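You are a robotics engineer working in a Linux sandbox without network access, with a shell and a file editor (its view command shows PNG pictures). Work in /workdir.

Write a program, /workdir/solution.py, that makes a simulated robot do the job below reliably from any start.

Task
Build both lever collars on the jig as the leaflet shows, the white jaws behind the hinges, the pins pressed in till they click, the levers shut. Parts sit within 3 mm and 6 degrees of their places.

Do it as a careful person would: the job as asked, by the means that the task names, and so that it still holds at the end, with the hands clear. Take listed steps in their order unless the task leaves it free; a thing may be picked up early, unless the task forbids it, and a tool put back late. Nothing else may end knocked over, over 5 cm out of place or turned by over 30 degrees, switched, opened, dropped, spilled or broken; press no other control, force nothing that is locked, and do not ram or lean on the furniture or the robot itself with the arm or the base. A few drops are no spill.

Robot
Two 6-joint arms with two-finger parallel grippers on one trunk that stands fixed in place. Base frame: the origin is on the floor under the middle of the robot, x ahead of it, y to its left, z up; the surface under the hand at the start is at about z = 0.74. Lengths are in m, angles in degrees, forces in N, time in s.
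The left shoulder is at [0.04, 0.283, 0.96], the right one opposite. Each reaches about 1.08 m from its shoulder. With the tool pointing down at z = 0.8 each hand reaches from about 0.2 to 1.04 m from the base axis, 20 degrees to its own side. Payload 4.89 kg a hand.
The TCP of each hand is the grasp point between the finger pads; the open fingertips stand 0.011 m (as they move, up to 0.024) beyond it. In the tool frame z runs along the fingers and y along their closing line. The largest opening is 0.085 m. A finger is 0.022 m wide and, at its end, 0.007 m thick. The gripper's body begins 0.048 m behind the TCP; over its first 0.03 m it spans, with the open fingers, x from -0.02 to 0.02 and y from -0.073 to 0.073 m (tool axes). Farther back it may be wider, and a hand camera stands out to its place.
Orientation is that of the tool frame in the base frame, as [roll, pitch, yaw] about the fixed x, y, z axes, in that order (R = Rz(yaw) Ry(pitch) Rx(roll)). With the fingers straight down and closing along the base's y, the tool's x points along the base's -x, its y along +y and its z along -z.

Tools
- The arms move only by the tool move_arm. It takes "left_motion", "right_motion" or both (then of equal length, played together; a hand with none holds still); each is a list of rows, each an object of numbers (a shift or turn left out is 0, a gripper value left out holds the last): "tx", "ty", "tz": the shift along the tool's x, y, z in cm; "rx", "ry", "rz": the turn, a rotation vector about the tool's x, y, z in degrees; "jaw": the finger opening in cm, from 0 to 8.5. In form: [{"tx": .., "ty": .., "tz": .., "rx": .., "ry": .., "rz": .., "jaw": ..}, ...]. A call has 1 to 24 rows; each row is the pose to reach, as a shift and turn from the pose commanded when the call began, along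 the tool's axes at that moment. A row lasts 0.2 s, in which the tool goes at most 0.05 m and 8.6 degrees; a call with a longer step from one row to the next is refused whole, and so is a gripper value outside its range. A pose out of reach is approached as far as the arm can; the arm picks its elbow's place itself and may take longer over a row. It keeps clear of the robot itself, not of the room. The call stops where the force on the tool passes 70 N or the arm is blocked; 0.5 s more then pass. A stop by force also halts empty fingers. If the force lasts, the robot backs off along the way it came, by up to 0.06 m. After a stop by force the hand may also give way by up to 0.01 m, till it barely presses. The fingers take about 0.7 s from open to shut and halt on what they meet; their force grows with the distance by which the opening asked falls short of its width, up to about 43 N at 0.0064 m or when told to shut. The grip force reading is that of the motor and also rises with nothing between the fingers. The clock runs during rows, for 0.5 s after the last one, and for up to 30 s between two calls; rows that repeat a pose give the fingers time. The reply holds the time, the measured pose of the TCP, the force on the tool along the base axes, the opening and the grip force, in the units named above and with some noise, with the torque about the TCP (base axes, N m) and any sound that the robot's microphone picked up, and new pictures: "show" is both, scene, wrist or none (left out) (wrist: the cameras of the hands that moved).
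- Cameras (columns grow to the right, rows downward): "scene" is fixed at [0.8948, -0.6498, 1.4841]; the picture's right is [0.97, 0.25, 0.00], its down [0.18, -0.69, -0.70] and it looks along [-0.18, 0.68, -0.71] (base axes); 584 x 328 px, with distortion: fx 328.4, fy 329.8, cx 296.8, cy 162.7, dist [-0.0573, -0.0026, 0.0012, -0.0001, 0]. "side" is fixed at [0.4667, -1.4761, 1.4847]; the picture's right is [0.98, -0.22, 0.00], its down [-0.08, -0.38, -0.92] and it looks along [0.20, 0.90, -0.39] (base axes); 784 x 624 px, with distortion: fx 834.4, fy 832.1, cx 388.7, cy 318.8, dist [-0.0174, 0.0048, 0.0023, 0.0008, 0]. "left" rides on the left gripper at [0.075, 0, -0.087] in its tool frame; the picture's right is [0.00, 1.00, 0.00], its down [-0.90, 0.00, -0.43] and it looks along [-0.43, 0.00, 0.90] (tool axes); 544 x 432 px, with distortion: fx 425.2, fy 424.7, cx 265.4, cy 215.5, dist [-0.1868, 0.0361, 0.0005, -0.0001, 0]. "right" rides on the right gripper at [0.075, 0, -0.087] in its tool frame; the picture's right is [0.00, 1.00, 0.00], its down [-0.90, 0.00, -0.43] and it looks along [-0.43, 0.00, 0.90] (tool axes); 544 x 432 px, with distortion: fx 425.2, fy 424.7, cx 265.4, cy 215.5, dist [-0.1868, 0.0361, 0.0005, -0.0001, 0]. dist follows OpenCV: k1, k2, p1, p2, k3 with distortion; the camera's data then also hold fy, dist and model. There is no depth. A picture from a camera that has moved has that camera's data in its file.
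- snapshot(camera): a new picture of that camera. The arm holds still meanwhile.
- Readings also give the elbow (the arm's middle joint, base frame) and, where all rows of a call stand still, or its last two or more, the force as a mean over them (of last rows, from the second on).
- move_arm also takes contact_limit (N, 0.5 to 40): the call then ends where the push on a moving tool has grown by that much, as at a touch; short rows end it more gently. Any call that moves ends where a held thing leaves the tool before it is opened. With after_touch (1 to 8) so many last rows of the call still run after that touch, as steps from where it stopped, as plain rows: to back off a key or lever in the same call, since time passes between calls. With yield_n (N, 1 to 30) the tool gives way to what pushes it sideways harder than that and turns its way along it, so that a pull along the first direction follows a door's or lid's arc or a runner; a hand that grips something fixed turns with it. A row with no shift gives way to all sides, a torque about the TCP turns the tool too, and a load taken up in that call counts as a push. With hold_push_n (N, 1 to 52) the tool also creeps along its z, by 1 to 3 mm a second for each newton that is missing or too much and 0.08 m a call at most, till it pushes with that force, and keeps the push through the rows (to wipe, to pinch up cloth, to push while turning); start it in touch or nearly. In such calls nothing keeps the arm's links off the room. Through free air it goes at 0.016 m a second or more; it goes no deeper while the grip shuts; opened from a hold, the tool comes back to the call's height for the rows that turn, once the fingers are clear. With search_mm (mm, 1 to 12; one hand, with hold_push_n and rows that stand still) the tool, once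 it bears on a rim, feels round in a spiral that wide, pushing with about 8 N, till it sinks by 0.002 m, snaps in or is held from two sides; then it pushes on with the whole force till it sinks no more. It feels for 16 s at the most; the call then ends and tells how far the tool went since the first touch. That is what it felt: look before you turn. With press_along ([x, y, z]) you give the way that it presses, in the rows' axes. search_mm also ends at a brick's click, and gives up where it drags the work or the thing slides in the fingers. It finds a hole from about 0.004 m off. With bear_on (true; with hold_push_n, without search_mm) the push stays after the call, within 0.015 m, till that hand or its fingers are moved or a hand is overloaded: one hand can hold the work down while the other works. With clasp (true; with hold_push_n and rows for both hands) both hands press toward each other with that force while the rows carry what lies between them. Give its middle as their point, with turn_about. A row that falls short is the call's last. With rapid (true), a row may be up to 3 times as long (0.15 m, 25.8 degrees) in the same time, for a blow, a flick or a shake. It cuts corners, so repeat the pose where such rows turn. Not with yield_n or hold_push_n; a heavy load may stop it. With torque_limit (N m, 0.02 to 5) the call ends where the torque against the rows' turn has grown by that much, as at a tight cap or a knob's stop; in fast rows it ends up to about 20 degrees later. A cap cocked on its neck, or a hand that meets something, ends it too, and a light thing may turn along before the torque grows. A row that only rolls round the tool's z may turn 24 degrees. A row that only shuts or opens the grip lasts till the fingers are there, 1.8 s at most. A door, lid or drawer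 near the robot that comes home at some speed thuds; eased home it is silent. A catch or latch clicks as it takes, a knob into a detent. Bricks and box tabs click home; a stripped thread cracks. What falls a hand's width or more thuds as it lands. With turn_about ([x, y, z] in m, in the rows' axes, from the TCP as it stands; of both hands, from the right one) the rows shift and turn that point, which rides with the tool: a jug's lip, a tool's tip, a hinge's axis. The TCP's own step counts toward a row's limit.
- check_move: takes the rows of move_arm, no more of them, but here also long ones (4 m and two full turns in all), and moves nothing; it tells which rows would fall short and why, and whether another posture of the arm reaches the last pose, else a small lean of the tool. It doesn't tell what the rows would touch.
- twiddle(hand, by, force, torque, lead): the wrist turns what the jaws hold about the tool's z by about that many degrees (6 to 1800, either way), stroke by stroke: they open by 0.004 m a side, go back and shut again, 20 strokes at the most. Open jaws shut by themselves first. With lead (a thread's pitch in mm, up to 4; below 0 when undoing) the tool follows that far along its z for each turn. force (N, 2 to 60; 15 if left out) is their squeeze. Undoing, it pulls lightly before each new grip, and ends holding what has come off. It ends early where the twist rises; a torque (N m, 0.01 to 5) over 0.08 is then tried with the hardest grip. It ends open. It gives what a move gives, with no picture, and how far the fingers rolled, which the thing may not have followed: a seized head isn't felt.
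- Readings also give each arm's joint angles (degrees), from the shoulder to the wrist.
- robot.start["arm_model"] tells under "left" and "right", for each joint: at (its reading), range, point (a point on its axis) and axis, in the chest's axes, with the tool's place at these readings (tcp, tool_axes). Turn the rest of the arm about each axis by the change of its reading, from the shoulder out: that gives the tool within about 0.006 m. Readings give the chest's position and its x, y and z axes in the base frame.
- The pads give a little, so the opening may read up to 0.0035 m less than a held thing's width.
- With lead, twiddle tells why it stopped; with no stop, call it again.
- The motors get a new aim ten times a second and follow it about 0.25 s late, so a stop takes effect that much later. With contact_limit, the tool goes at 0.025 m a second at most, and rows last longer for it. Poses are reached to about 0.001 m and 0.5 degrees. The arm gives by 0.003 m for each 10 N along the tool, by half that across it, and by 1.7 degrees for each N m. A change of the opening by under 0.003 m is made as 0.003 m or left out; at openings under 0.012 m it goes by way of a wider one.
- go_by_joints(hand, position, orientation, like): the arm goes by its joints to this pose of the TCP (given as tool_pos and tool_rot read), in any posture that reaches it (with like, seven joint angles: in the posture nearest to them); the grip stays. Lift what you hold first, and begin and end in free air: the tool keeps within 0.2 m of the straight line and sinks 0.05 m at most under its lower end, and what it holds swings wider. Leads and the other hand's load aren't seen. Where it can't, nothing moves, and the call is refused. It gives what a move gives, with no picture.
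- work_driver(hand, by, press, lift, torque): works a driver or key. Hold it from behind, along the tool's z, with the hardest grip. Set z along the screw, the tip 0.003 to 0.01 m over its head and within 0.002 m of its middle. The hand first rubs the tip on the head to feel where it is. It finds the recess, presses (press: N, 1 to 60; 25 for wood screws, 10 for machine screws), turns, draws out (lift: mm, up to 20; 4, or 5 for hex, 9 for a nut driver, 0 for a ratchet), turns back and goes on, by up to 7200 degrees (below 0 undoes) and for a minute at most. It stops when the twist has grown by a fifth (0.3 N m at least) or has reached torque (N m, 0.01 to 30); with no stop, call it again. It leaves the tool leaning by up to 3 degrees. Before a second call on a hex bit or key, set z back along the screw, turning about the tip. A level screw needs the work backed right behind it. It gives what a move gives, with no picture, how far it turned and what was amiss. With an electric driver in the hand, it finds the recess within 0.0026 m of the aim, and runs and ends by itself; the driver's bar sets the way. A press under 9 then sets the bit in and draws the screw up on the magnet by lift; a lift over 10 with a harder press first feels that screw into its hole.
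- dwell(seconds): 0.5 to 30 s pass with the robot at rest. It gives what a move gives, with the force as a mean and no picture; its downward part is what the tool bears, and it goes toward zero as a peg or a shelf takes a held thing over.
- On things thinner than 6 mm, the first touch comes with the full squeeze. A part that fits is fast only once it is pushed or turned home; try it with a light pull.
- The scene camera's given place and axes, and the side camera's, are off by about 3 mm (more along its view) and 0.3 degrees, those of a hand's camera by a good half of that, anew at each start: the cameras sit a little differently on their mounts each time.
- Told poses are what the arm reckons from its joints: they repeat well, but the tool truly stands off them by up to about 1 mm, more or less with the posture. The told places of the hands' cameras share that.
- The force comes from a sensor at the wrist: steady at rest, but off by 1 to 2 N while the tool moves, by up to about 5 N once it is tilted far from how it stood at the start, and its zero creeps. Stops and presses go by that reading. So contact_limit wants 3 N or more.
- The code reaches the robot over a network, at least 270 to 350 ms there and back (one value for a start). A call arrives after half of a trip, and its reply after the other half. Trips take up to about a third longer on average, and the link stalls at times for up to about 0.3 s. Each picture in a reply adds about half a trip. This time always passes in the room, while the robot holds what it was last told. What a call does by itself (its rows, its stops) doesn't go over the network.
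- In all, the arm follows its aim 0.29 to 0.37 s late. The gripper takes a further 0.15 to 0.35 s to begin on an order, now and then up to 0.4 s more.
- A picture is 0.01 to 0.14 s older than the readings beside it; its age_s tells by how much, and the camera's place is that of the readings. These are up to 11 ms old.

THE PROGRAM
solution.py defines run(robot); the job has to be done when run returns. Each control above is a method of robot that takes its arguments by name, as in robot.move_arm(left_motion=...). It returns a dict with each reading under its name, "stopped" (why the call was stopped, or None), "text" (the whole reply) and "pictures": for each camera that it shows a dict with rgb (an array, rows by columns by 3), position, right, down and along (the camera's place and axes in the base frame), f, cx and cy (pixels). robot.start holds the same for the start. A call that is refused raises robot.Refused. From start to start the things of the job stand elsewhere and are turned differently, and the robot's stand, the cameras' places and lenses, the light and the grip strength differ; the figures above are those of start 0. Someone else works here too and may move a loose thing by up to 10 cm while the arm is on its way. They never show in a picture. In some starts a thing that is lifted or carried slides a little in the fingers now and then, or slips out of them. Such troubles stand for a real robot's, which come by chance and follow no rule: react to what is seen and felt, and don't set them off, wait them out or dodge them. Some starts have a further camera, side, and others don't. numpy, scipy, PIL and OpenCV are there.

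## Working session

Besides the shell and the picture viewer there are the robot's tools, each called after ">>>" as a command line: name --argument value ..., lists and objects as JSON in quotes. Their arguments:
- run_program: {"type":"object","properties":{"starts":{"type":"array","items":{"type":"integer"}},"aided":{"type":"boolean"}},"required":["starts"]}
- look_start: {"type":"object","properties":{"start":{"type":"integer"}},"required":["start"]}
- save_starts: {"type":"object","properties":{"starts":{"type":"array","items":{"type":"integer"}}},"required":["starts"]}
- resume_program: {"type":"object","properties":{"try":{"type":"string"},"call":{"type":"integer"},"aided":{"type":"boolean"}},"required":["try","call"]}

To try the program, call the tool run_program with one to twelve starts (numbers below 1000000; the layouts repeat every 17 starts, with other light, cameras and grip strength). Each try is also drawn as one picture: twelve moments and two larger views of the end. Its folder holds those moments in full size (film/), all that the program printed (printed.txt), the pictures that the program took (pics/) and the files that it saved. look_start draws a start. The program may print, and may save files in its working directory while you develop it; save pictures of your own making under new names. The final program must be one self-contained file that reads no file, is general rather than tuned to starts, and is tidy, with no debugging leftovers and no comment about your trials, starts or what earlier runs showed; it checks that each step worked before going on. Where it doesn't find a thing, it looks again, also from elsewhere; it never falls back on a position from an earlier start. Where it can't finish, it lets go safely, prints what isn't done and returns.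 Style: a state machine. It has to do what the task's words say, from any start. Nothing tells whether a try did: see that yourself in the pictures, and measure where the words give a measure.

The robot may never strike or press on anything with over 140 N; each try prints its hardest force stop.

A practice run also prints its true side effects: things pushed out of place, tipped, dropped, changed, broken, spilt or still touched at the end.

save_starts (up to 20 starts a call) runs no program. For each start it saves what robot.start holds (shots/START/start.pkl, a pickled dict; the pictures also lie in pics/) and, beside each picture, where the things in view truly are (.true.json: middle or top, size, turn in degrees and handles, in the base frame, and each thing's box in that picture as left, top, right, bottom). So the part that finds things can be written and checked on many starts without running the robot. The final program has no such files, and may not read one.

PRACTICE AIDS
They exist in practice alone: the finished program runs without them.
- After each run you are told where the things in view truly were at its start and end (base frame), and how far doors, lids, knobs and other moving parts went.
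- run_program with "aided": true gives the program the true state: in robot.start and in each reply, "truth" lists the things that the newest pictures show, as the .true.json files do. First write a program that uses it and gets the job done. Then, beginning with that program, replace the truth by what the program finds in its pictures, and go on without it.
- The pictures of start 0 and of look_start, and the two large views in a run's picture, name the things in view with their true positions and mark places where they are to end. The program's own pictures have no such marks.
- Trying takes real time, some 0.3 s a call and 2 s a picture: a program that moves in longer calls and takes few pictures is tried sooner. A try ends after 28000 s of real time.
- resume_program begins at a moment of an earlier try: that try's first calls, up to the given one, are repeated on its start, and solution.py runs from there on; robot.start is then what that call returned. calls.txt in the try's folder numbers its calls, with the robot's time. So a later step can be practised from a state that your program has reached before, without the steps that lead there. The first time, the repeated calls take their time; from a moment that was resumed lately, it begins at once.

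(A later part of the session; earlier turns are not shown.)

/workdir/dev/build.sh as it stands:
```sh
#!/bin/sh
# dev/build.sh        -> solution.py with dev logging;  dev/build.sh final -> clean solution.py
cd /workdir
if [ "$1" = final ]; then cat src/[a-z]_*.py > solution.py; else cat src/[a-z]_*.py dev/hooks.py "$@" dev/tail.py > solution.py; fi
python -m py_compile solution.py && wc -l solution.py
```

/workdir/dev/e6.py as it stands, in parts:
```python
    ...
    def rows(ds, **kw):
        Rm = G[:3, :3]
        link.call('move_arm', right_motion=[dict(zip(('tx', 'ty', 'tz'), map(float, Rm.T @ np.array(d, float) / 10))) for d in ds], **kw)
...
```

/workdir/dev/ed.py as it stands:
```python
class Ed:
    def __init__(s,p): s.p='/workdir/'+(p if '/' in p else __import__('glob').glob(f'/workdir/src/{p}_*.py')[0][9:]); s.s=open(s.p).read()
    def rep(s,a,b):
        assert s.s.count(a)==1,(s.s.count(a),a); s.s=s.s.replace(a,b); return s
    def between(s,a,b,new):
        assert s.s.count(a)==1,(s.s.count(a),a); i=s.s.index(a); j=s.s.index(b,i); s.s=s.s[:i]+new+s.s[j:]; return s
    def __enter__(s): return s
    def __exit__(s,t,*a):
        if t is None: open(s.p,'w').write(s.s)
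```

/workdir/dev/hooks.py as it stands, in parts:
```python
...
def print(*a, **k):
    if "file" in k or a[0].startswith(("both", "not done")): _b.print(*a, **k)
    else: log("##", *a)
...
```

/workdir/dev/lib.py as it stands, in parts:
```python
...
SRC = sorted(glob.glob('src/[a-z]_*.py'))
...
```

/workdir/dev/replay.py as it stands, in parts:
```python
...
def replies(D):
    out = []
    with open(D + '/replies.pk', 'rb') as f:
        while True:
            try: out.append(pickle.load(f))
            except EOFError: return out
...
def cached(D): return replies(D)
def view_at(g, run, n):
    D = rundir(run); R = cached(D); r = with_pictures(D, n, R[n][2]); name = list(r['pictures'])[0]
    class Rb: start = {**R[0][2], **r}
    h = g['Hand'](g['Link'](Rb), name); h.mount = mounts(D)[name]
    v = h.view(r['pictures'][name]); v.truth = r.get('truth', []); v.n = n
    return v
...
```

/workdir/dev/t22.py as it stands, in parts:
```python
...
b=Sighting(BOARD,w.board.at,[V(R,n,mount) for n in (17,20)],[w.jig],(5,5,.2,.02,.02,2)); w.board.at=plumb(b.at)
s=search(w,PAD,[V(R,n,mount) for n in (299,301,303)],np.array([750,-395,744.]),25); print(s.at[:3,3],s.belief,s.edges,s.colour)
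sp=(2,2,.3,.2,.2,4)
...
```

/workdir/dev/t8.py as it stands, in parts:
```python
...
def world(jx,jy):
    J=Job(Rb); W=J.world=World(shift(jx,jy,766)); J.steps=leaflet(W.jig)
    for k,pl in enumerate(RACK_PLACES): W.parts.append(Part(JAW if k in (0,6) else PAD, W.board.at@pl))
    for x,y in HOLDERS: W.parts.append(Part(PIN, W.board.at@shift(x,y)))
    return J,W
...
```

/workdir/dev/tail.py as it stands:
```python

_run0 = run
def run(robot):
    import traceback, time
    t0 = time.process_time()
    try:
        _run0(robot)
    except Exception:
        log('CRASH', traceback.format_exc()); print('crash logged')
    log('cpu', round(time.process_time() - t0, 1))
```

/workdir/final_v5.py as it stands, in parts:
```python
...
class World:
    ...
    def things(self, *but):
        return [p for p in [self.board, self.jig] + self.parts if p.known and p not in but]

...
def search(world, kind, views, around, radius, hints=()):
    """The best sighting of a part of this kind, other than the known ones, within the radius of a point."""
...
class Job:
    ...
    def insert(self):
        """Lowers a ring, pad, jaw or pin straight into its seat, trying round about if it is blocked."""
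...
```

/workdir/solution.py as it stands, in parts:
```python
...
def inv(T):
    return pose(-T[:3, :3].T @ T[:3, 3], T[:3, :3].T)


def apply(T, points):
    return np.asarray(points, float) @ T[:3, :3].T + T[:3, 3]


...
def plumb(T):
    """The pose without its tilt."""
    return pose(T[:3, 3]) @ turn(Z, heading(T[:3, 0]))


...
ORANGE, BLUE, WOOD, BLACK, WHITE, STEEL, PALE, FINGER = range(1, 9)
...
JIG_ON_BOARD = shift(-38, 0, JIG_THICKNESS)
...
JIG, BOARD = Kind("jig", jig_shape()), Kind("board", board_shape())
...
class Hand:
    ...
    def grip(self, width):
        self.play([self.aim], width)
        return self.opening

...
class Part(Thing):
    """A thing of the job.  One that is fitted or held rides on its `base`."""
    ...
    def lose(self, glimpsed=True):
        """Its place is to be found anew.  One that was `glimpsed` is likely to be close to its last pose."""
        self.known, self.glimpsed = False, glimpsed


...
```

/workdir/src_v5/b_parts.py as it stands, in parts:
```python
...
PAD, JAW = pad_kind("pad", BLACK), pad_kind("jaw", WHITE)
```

```bash
cd /workdir; cat > dev/t24.py <<'E'
import sys,os,re; os.environ['OMP_NUM_THREADS']=os.environ['OPENBLAS_NUM_THREADS']='1'; sys.path.insert(0,'dev')
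from replay import *
cv2.setNumThreads(1)
g={}
if sys.argv[1]=='old': exec(open('final_v5.py').read(),g)
else:
    for m in SRC: exec(compile(open(m).read(),m,'exec'),g)
B=[];F=[];S=[]
for D in sorted(glob.glob('runs/021_*')+glob.glob('runs/019_*')+glob.glob('runs/016_*')):
    log=open(D+'/log.txt').read(); run=D[5:]
    if 'mounts' not in log: continue
    def P(name):
        m=re.search(name+r' True \[(.*?)\] y(\S+)',log); return g['pose'](np.array(m[1].split(),float))@g['turn'](g['Z'],float(m[2]))
    w=g['World'](P('jig')); w.board.at=P('board'); R=cached(D)
    ns=[n for n,(c,a,r) in enumerate(R) if n and 'right' in r['pictures']]
    views=[view_at(g,run,n) for n in ns[4:6]]
    if len(sys.argv)>2 and sys.argv[2]=='survey':
      for k,at in enumerate(g['RACK_PLACES']):
        s=[g['Sighting'](kind,w.board.at@at,views,w.things(),(1.5,4,.3,.05,.05,2),(5,3,2)) for kind in (g['PAD'],g['JAW'])]
        b=max(s,key=lambda s:s.belief); w.parts.append(g['Part'](b.kind,b.at))
        B.append((b.kind.name,k in(0,6),round(float(b.belief),2),run))
      continue
    # consecutive open-finger views over empty racks
    late=[n for n in ns if n>290 and R[n][2]['right_grip_width']>0.08 and R[n][2]['right_tool_pos'][1]*1000<w.board.at[1,3]-110]
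    if len(late)<2: continue
    views=[view_at(g,run,n) for n in late[:3]]
    if any(t['name'] in('rubber pad','clamp jaw') and 'size' in t and t['centre'][2]<.775 for v in views for t in v.truth): continue
    for k in (4,5,6,7):
        at=w.board.at@g['RACK_PLACES'][k]
        s=g['search'](w,g['JAW'],views,g['apply'](at,g['JAW'].middle),25,[at])
        S.append(s and (run,k,round(float(s.belief),2),g['apply'](g['inv'](w.board.at)@s.at,g['JAW'].middle).round().tolist()))
if B:
    print(sys.argv[1],'wrong kind',[b for b in B if (b[0]=='jaw')!=b[1]])
    for k in('jaw','pad'): print(k,np.percentile([b[2] for b in B if b[0]==k],[0,5,25,50]).round(2))
else: print(sys.argv[1],len(S),'false:',sum(s is not None for s in S),[s for s in S if s])
E
time (python3 dev/t24.py old survey & python3 dev/t24.py new survey; wait) 2>&1 | tail; time (timeout 500 python3 dev/t24.py old & timeout 500 python3 dev/t24.py new; wait) 2>&1 | tail
```

```text
old wrong kind []
jaw [0.41 0.45 0.5  0.57]
pad [0.36 0.41 0.51 0.6 ]
new wrong kind []
jaw [0.36 0.44 0.49 0.56]
pad [0.36 0.41 0.51 0.6 ]
new 120 false: 9 [('016_start62', 5, 0.35, [40.0, -250.0, 15.0]), ('016_start62', 6, 0.35, [38.0, -253.0, 15.0]), ('016_start62', 7, 0.33, [-27.0, -321.0, 15.0]), ('016_start63', 7, 0.43, [-48.0, -294.0, 11.0]), ('019_start77', 4, 0.44, [33.0, -179.0, 18.0]), ('021_start96', 4, 0.36, [-36.0, -200.0, 3.0]), ('021_start96', 5, 0.37, [35.0, -249.0, 15.0]), ('021_start96', 6, 0.38, [36.0, -249.0, 15.0]), ('021_start96', 7, 0.32, [-27.0, -319.0, 15.0])]
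old 120 false: 21 [('016_start56', 6, 0.3, [-25.0, -212.0, 32.0]), ('016_start62', 5, 0.35, [40.0, -250.0, 15.0]), ('016_start62', 6, 0.34, [38.0, -253.0, 15.0]), ('016_start63', 5, 0.32, [-50.0, -215.0, 3.0]), ('016_start63', 7, 0.43, [-48.0, -294.0, 11.0]), ('016_start66', 4, 0.4, [-25.0, -173.0, 15.0]), ('016_start66', 6, 0.35, [-25.0, -272.0, 15.0]), ('019_start73', 5, 0.37, [-27.0, -196.0, 19.0]), ('019_start73', 6, 0.32, [-25.0, -267.0, 19.0]), ('019_start77', 4, 0.44, [33.0, -179.0, 18.0]), ('019_start77', 7, 0.37, [-13.0, -301.0, 24.0]), ('019_start79', 6, 0.4, [-26.0, -271.0, 15.0]), ('021_start101', 4, 0.47, [-41.0, -159.0, 17.0]), ('021_start85', 6, 0.34, [-27.0, -204.0, 20.0]), ('021_start92', 4, 0.43, [-25.0, -171.0, 15.0]), ('021_start92', 6, 0.36, [-25.0, -282.0, 29.0]), ('021_start92', 7, 0.45, [-25.0, -281.0, 29.0]), ('021_start96', 4, 0.36, [-36.0, -200.0, 3.0]), ('021_start96', 5, 0.37, [35.0, -249.0, 15.0]), ('021_start96', 6, 0.38, [36.0, -249.0, 15.0]), ('021_start99', 6, 0.37, [-26.0, -271.0, 15.0])]
real	0m29.991s
user	0m57.643s
sys	0m1.150s

real	6m13.426s
user	12m7.083s
sys	0m1.118s
```

```bash
cd /workdir; grep -l "missed" runs/0*/log.txt runs/0*/printed.txt 2>/dev/null; grep -h "trouble" runs/01[6-9]*/log.txt runs/02*/log.txt | sed 's/.*trouble: //' | sort | uniq -c | sort -rn
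python3 - <<'E'
import sys; sys.path.insert(0,'/workdir/dev')
from ed import Ed
with Ed('h') as e:
    e.rep("""        if sighting.belief < 0.25:
            part.lose(glimpsed=False)
""","""        outlined = part.kind.stuff == BLACK and sighting.edges > 0.6    # a sheen can turn a flat face grey
        if sighting.belief < 0.22 and not outlined:
            part.lose(glimpsed=False)
""")
    e.rep("""        if abs(hand.grip(0) - leg.grip.width) > 3:
            hand.grip(leg.grip.opening)
""","""        if abs(hand.grip(0) - leg.grip.width) > 3:
            if hand.opening < 1.5:
                self.world.empty_grips.append(part.middle)
            hand.grip(leg.grip.opening)
""")
with Ed('e') as e:
    e.rep("""Part(BOARD, plumb(jig) @ inv(JIG_ON_BOARD)), []
""","""Part(BOARD, plumb(jig) @ inv(JIG_ON_BOARD)), []
        self.empty_grips = []    # where a part was thought to be, and the fingers closed on nothing
""")
with Ed('f') as e:
    e.rep("""    \"\"\"Whether a further part could be at this pose: borne by something, inside of nothing, and not a known one.\"\"\"
    points = apply(at, kind.skin)
""","""    \"\"\"Whether a further part could be at this pose: borne by something, inside of nothing, and not a known one.\"\"\"
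    if sum(np.linalg.norm(place - apply(at, kind.middle)) < 6 for place in world.empty_grips) > 1:
        return False
    points = apply(at, kind.skin)
""")
E
dev/build.sh final; diff final_v5.py solution.py; sed -i 's/^s=search/w.empty_grips=[np.array([735.,-405,744])]*int(sys.argv[1])\ns=search/' dev/t22.py; grep -h " w0\.\| w-0\.\| w1\." runs/021_start85/trace.txt | sed 's/.* w/w/' | cut -c1-5 | sort | uniq -c
```

```text
runs/016_start53/log.txt
runs/016_start66/log.txt
runs/016_start67/log.txt
runs/017_start80/log.txt
runs/019_start82/log.txt
runs/022_start105/printed.txt
      9 no way to take the ring
      7 the pad has left the fingers
      6 the pin has left the fingers
      4 the ring has left the fingers
      4 the lever has left the fingers
      3 the ring is not where it was
      3 the fingers missed the lever
      2 the fingers missed the pin
      1 the pin is not in its seat
      1 the pin doesn't go in
      1 the pad is not in its seat
      1 the pad doesn't go home
      1 no way to take the lever
      1     if self.link.readings['time'] > _CAP[0] or self.troubles > _CAP[1]: raise SystemError("dev cap")
2079 solution.py
632a633,638
>     def shared(self, view, things):
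>         """Which of the points were found on a line along which an edge of these things runs."""
>         lines = self.found + np.arange(-30, 31, 5)[:, None, None] * self.across[:, ::-1] * (1, -1)
>         x, y = np.clip(np.round(lines), 0, view.size - 1).astype(int).T
>         return cv2.dilate(view.wireframe(things), np.ones((5, 5), np.uint8))[y, x].mean(1) > 0.8
> 
882a889
>         self.empty_grips = []    # where a part was thought to be, and the fingers closed on nothing
947c954
<         self.kind, self.at, self.belief, self.shown = kind, guess, 0.0, 0.0
---
>         self.kind, self.at, self.belief, self.edges, self.shown = kind, guess, 0.0, 0.0, 0.0
954c961,965
<         self.edges = self.fit.agree[self.fit.outline].sum() / max(self.fit.outline.sum(), 12)
---
>         telling = self.fit.outline
>         if kind is JAW:    # it is as pale as the board, so the edges of the board and its racks prove nothing
>             board = [t for t in near if t.kind is BOARD]
>             telling = telling & ~np.concatenate([e.shared(self.views[k], board) for k, _, e in self.fit.edges])
>         self.edges = self.fit.agree[telling].sum() / max(telling.sum(), 12)
1112a1124,1125
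>     if sum(np.linalg.norm(place - apply(at, kind.middle)) < 6 for place in world.empty_grips) > 1:
>         return False
1754c1767,1768
<         if sighting.belief < 0.25:
---
>         outlined = part.kind.stuff == BLACK and sighting.edges > 0.6    # a sheen can turn a flat face grey
>         if sighting.belief < 0.22 and not outlined:
1778a1793,1794
>             if hand.opening < 1.5:
>                 self.world.empty_grips.append(part.middle)
     91 w0.0 
      2 was a
```

```bash
cd /workdir; for r in 016_start53 016_start66 016_start67 017_start80 019_start82; do echo == $r; grep -B7 -A9 "missed" runs/$r/log.txt | grep -E "sight|search|missed" | cut -c1-170; done; cat dev/rp.py
```

```text
== 016_start53
[259]     sight lever b0.51 e0.68 c0.87 n187 d[-0.2  0.1  0.2 -0.1] T:[-0.9 -0.3  0.8] yaw -0.0 tilt 0/0
[264] ## trouble: the fingers missed the lever
[272]   search lever at [784.1 104.7 764.8] cpu 2.8 None
[276]   search lever at [784.1 104.7 752.2] cpu 6.0 b0.88 [724.9 106.1 752. ] y-47.2 t0.0 T:[-0.   0.6  0.5] yaw -0.2 tilt 0/0
[283]   search lever at [733.  133.6 764.5] cpu 2.5 b0.78 [725.2 105.8 752.1] y-47.2 t0.0 T:[0.2 0.3 0.6] yaw -0.2 tilt 0/0
== 016_start66
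[324]     sight lever b0.43 e0.83 c0.72 n133 d[-1.1  0.2  0.2 -0.1] T:[-0.   0.3  0.6] yaw -0.1 tilt 0/0
[329] ## trouble: the fingers missed the lever
[341]   search lever at [868.  210.3 764.6] cpu 2.4 b0.83 [855.  241.9 751.3] y49.9 t0.0 T:[ 0.7  0.5 -0.2] yaw -0.1 tilt 0/0
[346]     sight lever b0.50 e0.83 c0.78 n128 d[-0.4 -0.1  0.2  0. ] T:[ 0.4  0.3 -0. ] yaw -0.0 tilt 0/0
== 016_start67
[371]     sight pin b0.37 e0.38 c1.00 n56 d[1.1 1.  0.  4.3] T:[-0.1 -1.2 -0.3] yaw 55.8 tilt 84/84
[376] ## trouble: the fingers missed the pin
[385]   search pin at [ 767.9 -208.2  756.7] cpu 1.5 b0.60 [ 751.3 -193.1  755. ] y-23.5 t84.3 T:[-0.6  0.2  0.2] yaw -90.5 tilt 84/84
[390]     sight pin b0.44 e0.44 c1.00 n59 d[-2.1  0.9  0.  -2.8] T:[-1.   0.7 -0. ] yaw -120.0 tilt 84/84
== 017_start80
[328]     sight pin b0.65 e0.65 c1.00 n28 d[-0.5  0.3  0.  -0. ] T:[-0.3  0.   0.4] yaw 90.0 tilt 0/0
[333] ## trouble: the fingers missed the pin
[340]   search pin at [ 864.7 -320.   774.4] cpu 0.3 b0.68 [ 864.7 -321.6  752.3] y0.0 t1.9 T:[-0.2 -0.8  0.3] yaw 90.0 tilt 2/0
[342]     sight pin b0.68 e0.68 c1.00 n28 d[-0.3  0.   0.  -0. ] T:[-0.5 -0.8  0.4] yaw 90.0 tilt 2/0
== 019_start82
[371]     sight lever b0.66 e0.81 c0.91 n150 d[ 0.3 -0.2  0.  -0.1] T:[-0.4 -0.1  0.3] yaw -0.3 tilt 0/0
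[376] ## trouble: the fingers missed the lever
[384]   search lever at [797.6  97.9 764.3] cpu 3.6 None
[388]   search lever at [797.6  97.9 751.3] cpu 9.4 b0.75 [817.4  71.3 751.6] y129.7 t0.0 T:[-1.1  0.3  0.1] yaw -0.3 tilt 0/0
[394]   search lever at [807.9  44.3 764.1] cpu 2.9 b0.73 [817.3  71.4 751.6] y129.7 t0.0 T:[-1.2  0.3  0.1] yaw -0.3 tilt 0/0
import sys, os; os.environ['OMP_NUM_THREADS']=os.environ['OPENBLAS_NUM_THREADS']='1'
sys.path.insert(0,'dev')
import replay, cv2; cv2.setNumThreads(1)
run,upto=sys.argv[1],int(sys.argv[2]); out=f'v/replay/{run}'; os.makedirs(out,exist_ok=True)
g={'_OUT':out}
for m in replay.SRC+['dev/hooks.py']: exec(compile(open(m).read(),m,'exec'),g)
try: g['Job'](replay.Robot(replay.rundir(run),upto)).run()
except replay.Done as e: print(e)
```

```bash
cd /workdir; for k in 1 2; do python3 - $k <<'E'
import sys
src=open('dev/t22.py').read().split('sp=(2,2')[0].replace("print(s.at[:3,3],s.belief,s.edges,s.colour)","print('empty grips',sys.argv[1],'->',s and (apply(s.at,PAD.middle),round(s.belief,2)))")
exec(src)
E
done
```

```text
[ 0.7  1.  -2.5 -0.2 -0.  -0.1] 0.7207909371595976 [826.6 -22.4 766.6]
empty grips 1 -> (array([ 738.4, -404.3,  743.6]), np.float64(0.75))
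[ 0.7  1.  -2.5 -0.2 -0.  -0.1] 0.7207909371595976 [826.6 -22.4 766.6]
empty grips 2 -> None
```

```bash
cd /workdir; grep -E "^\[(32[89]|33[0-4]|34[2-8])\]" runs/017_start80/trace.txt | cut -c1-190; echo; grep -E "^\[(37[1-7]|39[0-6])\]" runs/016_start67/trace.txt | cut -c1-190
(python3 dev/rp.py 021_start85 2000 & python3 dev/rp.py 021_start98 2000; wait); for r in 021_start85 021_start98; do tail -2 v/replay/$r/log.txt | cut -c1-100; diff <(grep "sight jaw" runs/$r/log.txt | cut -c1-75) <(grep "sight jaw" v/replay/$r/log.txt | cut -c1-75) | head -40; done
```

```text
[328] t777.1 r1 p[ 865.2 -319.8  857.4] r[180.0, 0.1, -150.0] F[0.2, -0.1, -0.3] w85.3 {'show': 'wrist'}  
[329] t779.3 r1 p[ 864.2 -320.   857. ] r[180.0, 0.1, -150.0] F[0.1, -0.4, -0.5] w20.0   
[330] t781.8 r7 p[ 864.4 -320.4  825.1] r[180.0, 0.1, -150.0] F[-0.2, 0.1, -0.1] w20.0 {'contact_limit': 5}  
[331] t785.6 r14 p[ 864.2 -320.6  804.2] r[180.0, 0.1, -150.0] F[0.3, 0.0, -0.7] w20.0 {'contact_limit': 4.0}  
[332] t787.4 r1 p[ 864.3 -320.7  804.3] r[180.0, 0.1, -150.0] F[0.8, -1.0, -0.3] w17.2   
[333] t789.3 r1 p[ 864.2 -319.8  804. ] r[180.0, 0.1, -150.0] F[-0.1, -0.3, -0.4] w20.0   
[334] t790.6 r1 p[ 864.  -319.7  815.7] r[180.0, 0.1, -150.0] F[0.3, -0.3, -0.8] w20.0   
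[342] t812.1 r1 p[ 864.9 -319.5  857.4] r[-178.3, -1.1, -150.2] F[0.4, -0.1, -0.6] w85.3 {'show': 'wrist'}  
[343] t814.3 r1 p[ 864.4 -318.4  857.5] r[-178.4, -1.1, -149.8] F[0.7, 0.0, -0.3] w20.0   
[344] t816.7 r7 p[ 864.5 -319.3  825.1] r[-178.4, -1.1, -149.8] F[0.1, -0.3, -0.4] w20.0 {'contact_limit': 5}  
[345] t820.7 r15 p[ 864.3 -319.4  804. ] r[-178.4, -1.1, -149.8] F[0.6, -0.5, -0.8] w20.0 {'contact_limit': 4.0}  
[346] t822.4 r1 p[ 864.6 -319.1  806.7] r[-178.5, -1.0, -149.7] F[-1.5, 0.6, 4.8] w12.0   
[347] t823.8 r2 p[ 864.6 -318.8  819.2] r[-178.4, -1.1, -149.8] F[0.0, -0.2, -0.4] w12.0   
[348] t825.5 r3 p[ 864.6 -319.5  869.7] r[-178.4, -1.1, -149.8] F[-0.2, -0.1, -1.5] w12.0   

[371] t934.4 r1 p[ 745.4 -188.5  828.5] r[179.6, -38.1, -40.9] F[0.0, -1.6, -0.3] w85.1 {'show': 'wrist'}  
[372] t936.6 r1 p[ 744.3 -190.4  828.6] r[179.9, -38.4, -37.0] F[0.2, -1.1, -0.6] w19.6   
[373] t939.0 r7 p[ 744.4 -190.3  794.8] r[179.9, -38.4, -37.0] F[0.1, -0.9, -0.5] w19.6 {'contact_limit': 5}  
[374] t941.3 r6 p[ 744.4 -190.5  778.9] r[179.9, -38.4, -37.0] F[-0.4, -1.1, -0.2] w19.6 {'contact_limit': 4.0}  
[375] t943.1 r1 p[ 744.  -190.2  779.6] r[179.9, -38.4, -37.0] F[-1.0, -1.0, 1.8] w0.0   
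[376] t944.7 r1 p[ 743.8 -190.4  778.6] r[179.9, -38.4, -37.0] F[0.3, -1.1, 0.1] w20.0   
[377] t946.4 r3 p[ 744.2 -190.2  807.6] r[179.8, -38.4, -37.0] F[-0.1, -1.2, -0.7] w20.0   
[390] t983.2 r1 p[ 779.  -260.   829.7] r[180.0, -22.0, -92.3] F[-0.2, -0.9, -0.1] w85.1 {'show': 'wrist'}  
[391] t985.3 r1 p[ 778.7 -258.6  830.2] r[179.9, -22.5, -94.8] F[0.1, -1.4, 0.0] w20.0   
[392] t987.7 r7 p[ 778.6 -258.6  795.8] r[179.9, -22.5, -94.8] F[-0.2, -0.8, 0.1] w20.0 {'contact_limit': 5}  
[393] t990.0 r6 p[ 778.8 -258.5  780.3] r[179.9, -22.5, -94.8] F[0.3, -1.1, 0.4] w20.0 {'contact_limit': 4.0}  
[394] t991.5 r1 p[ 779.1 -258.6  780.2] r[180.0, -22.0, -94.9] F[0.2, -1.0, 0.5] w12.1   
[395] t993.4 r4 p[ 778.7 -258.4  863.4] r[180.0, -22.0, -94.9] F[0.1, -1.0, -0.5] w12.1   
[396] t996.6 r11 p[ 698.7 -103.8  863. ] r[-147.2, 12.2, -141.3] F[0.3, -1.7, -0.8] w12.1   
both collars are built
both collars are built
[408]   measure shutting the lever of ring 2: True err [ 0.6  0.4 -0.   0.   0.  -0. ]
[408] > finish t913
1c1
< [68]     sight jaw b0.63 e0.87 c0.85 n56 d[ 0.2 -0.5  0.1  0.4] T:[ 0.1 -0.
---
> [68]     sight jaw b0.69 e0.95 c0.85 n56 d[ 0.2 -0.5  0.1  0.4] T:[ 0.1 -0.
6,7c6,7
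< [95]     sight jaw b0.72 e0.90 c0.90 n52 d[-0.2 -0.3  0.1  0.3] T:[ 0.1 -0.
< [95]     sight jaw b0.61 e0.74 c0.91 n52 d[  -0.2   -0.6    0.1 -179.8] T:[
---
> [95]     sight jaw b0.76 e0.94 c0.90 n52 d[-0.2 -0.3  0.1  0.3] T:[ 0.1 -0.
> [95]     sight jaw b0.57 e0.69 c0.91 n52 d[  -0.2   -0.6    0.1 -179.8] T:[
[434]   measure shutting the lever of ring 2: True err [0.7 0.1 0.  0.  0.  0.1]
[434] > finish t960
1,2c1,2
< [78]     sight jaw b0.78 e0.89 c0.94 n50 d[ 0.2  0.   0.1 -0.3] T:[ 0.1 -0.
< [78]     sight jaw b0.60 e0.69 c0.94 n51 d[  0.3   0.2   0.1 179.8] T:[ 0.1
---
> [78]     sight jaw b0.75 e0.86 c0.94 n50 d[ 0.2  0.   0.1 -0.3] T:[ 0.1 -0.
> [78]     sight jaw b0.37 e0.42 c0.94 n51 d[  0.3   0.2   0.1 179.8] T:[ 0.1
6,7c6,7
< [102]     sight jaw b0.77 e0.89 c0.93 n50 d[ 0.2  0.7  0.1 -0.7] T:[ 0.1 -0
< [102]     sight jaw b0.59 e0.70 c0.92 n50 d[  0.2   1.8   0.1 179.5] T:[0.1
---
> [102]     sight jaw b0.80 e0.92 c0.93 n50 d[ 0.2  0.7  0.1 -0.7] T:[ 0.1 -0
> [102]     sight jaw b0.55 e0.65 c0.92 n50 d[  0.2   1.8   0.1 179.5] T:[0.1
```

```bash
cd /workdir; cat > dev/late.py <<'E'
import sys; sys.path.insert(0,'dev')
from replay import *
tot=0
for D in sorted(glob.glob('runs/01[6-9]_*')+glob.glob('runs/02[01]_*')):
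    R=replies(D)
    for n in range(1,len(R)-1):
        c,a,r=R[n]; h='left' if 'left_motion' in a else 'right'; rows=a.get(h+'_motion',[])
        if len(rows)==1 and 'jaw' in rows[0] and max(abs(rows[0][k]) for k in('tx','ty','tz'))<1e-6:
            tot+=1; w=r[h+'_grip_width']*1000; goal=rows[0]['jaw']*10; before=R[n-1][2][h+'_grip_width']*1000 if h+'_grip_width' in R[n-1][2] else -1
            nx=R[n+1]; w2=nx[2][h+'_grip_width']*1000; newjaw='jaw' in nx[1].get(h+'_motion',[{}])[0]
            if (goal>0 and abs(w-goal)>1.5) or (goal==0 and not newjaw and abs(w2-w)>1.5 and w2>1) or (goal==0 and newjaw and w>1):
                print(D[5:],n,'goal',round(goal,1),'before',round(before,1),'read',round(w,1),'next',round(w2,1),'dt',round(r['time']-R[n-1][2]['time'],1),a.get('show',''),r['stopped'])
print(tot)
E
python3 dev/late.py
```

```text
016_start65 60 goal 0.0 before 85.2 read 74.8 next 64.0 dt 2.5  None
016_start65 94 goal 0.0 before 84.8 read 74.8 next 26.4 dt 2.2  None
016_start67 84 goal 0.0 before 84.7 read 74.8 next 64.0 dt 2.3  None
017_start80 332 goal 0.0 before 20.0 read 17.2 next 20.0 dt 1.8  None
2326
```

```bash
cd /workdir; sed -i 's/for place in world.empty_grips) > 1:/for place in world.empty_grips) >= 3:/' src/f_find.py; python3 - <<'E'
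import sys; sys.path.insert(0,'/workdir/dev')
from ed import Ed
with Ed('f') as e:
    e.rep("""for place in world.empty_grips) >= 3:
        return False
""","""for place in world.empty_grips) >= 3:
        return False    # the fingers have shown that nothing is there
""")
E
dev/build.sh final; cp -r src src_v6; cp solution.py final_v6.py; awk 'length>120' solution.py | wc -l; python3 -m pyflakes solution.py 2>&1 | head
```

```text
2079 solution.py
0
python3.13: No module named pyflakes
```

>>> run_program --starts '[114]'

```text
start 114: the program ran to its end; ended at 948 s after 416 calls; force stops 0; side effects: none; picture: runs/023_start114/film.png
truly, at the start (base frame, m): collar ring middle [0.747, 0.07, 0.77], turned 180.0 degrees; clamp jaw middle [0.729, -0.29, 0.767], turned 0.0 degrees; rubber pad middle [0.729, -0.34, 0.767], turned 0.0 degrees; rubber pad middle [0.729, -0.39, 0.767], turned 0.0 degrees; rubber pad middle [0.729, -0.44, 0.767], turned 0.0 degrees; cam lever middle [0.86, 0.075, 0.764], turned -125.0 degrees; collar ring middle [0.698, 0.181, 0.77], turned -61.0 degrees; clamp jaw middle [0.789, -0.39, 0.767], turned 0.0 degrees; rubber pad middle [0.789, -0.44, 0.767], turned 0.0 degrees; rubber pad middle [0.789, -0.29, 0.767], turned 0.0 degrees; rubber pad middle [0.789, -0.34, 0.767], turned 0.0 degrees; cam lever middle [0.886, 0.221, 0.764], turned 150.0 degrees; hinge pin middle [0.865, -0.32, 0.774], turned -90.0 degrees; hinge pin middle [0.876, -0.403, 0.757], turned -32.0 degrees; collar jig middle [0.777, -0.12, 0.762], turned -90.0 degrees; collar board middle [0.815, -0.12, 0.761], turned -90.0 degrees
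truly, at the end (base frame, m): collar ring middle [0.777, -0.055, 0.784], turned -179.0 degrees; clamp jaw middle [0.757, -0.055, 0.786], turned -179.0 degrees; rubber pad middle [0.785, -0.027, 0.786], turned 91.0 degrees; rubber pad middle [0.813, -0.171, 0.786], turned 0.0 degrees; rubber pad middle [0.785, -0.142, 0.786], turned 90.0 degrees; cam lever middle [0.752, -0.195, 0.784], turned 180.0 degrees; collar ring middle [0.776, -0.17, 0.784], turned 180.0 degrees; clamp jaw middle [0.756, -0.17, 0.786], turned 180.0 degrees; rubber pad middle [0.784, -0.199, 0.786], turned -90.0 degrees; rubber pad middle [0.814, -0.055, 0.786], turned 1.0 degrees; rubber pad middle [0.786, -0.084, 0.786], turned -89.0 degrees; cam lever middle [0.754, -0.081, 0.784], turned -179.0 degrees; hinge pin middle [0.739, -0.056, 0.789], turned 166.0 degrees; hinge pin middle [0.738, -0.17, 0.789], turned 153.0 degrees; collar jig middle [0.777, -0.12, 0.762], turned -90.0 degrees
step: ring 1
step: ring 2
step: jaw in ring 1
step: jaw in ring 2
step: pad 1 in ring 1
step: pad 2 in ring 1
step: pad 3 in ring 1
step: pad 1 in ring 2
step: pad 2 in ring 2
step: pad 3 in ring 2
step: lever of ring 1
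step: lever of ring 2
step: lever of ring 2
step: pin of ring 1
step: pin of ring 2
step: shutting the lever of ring 1
step: shutting the lever of ring 2
both collars are built
```

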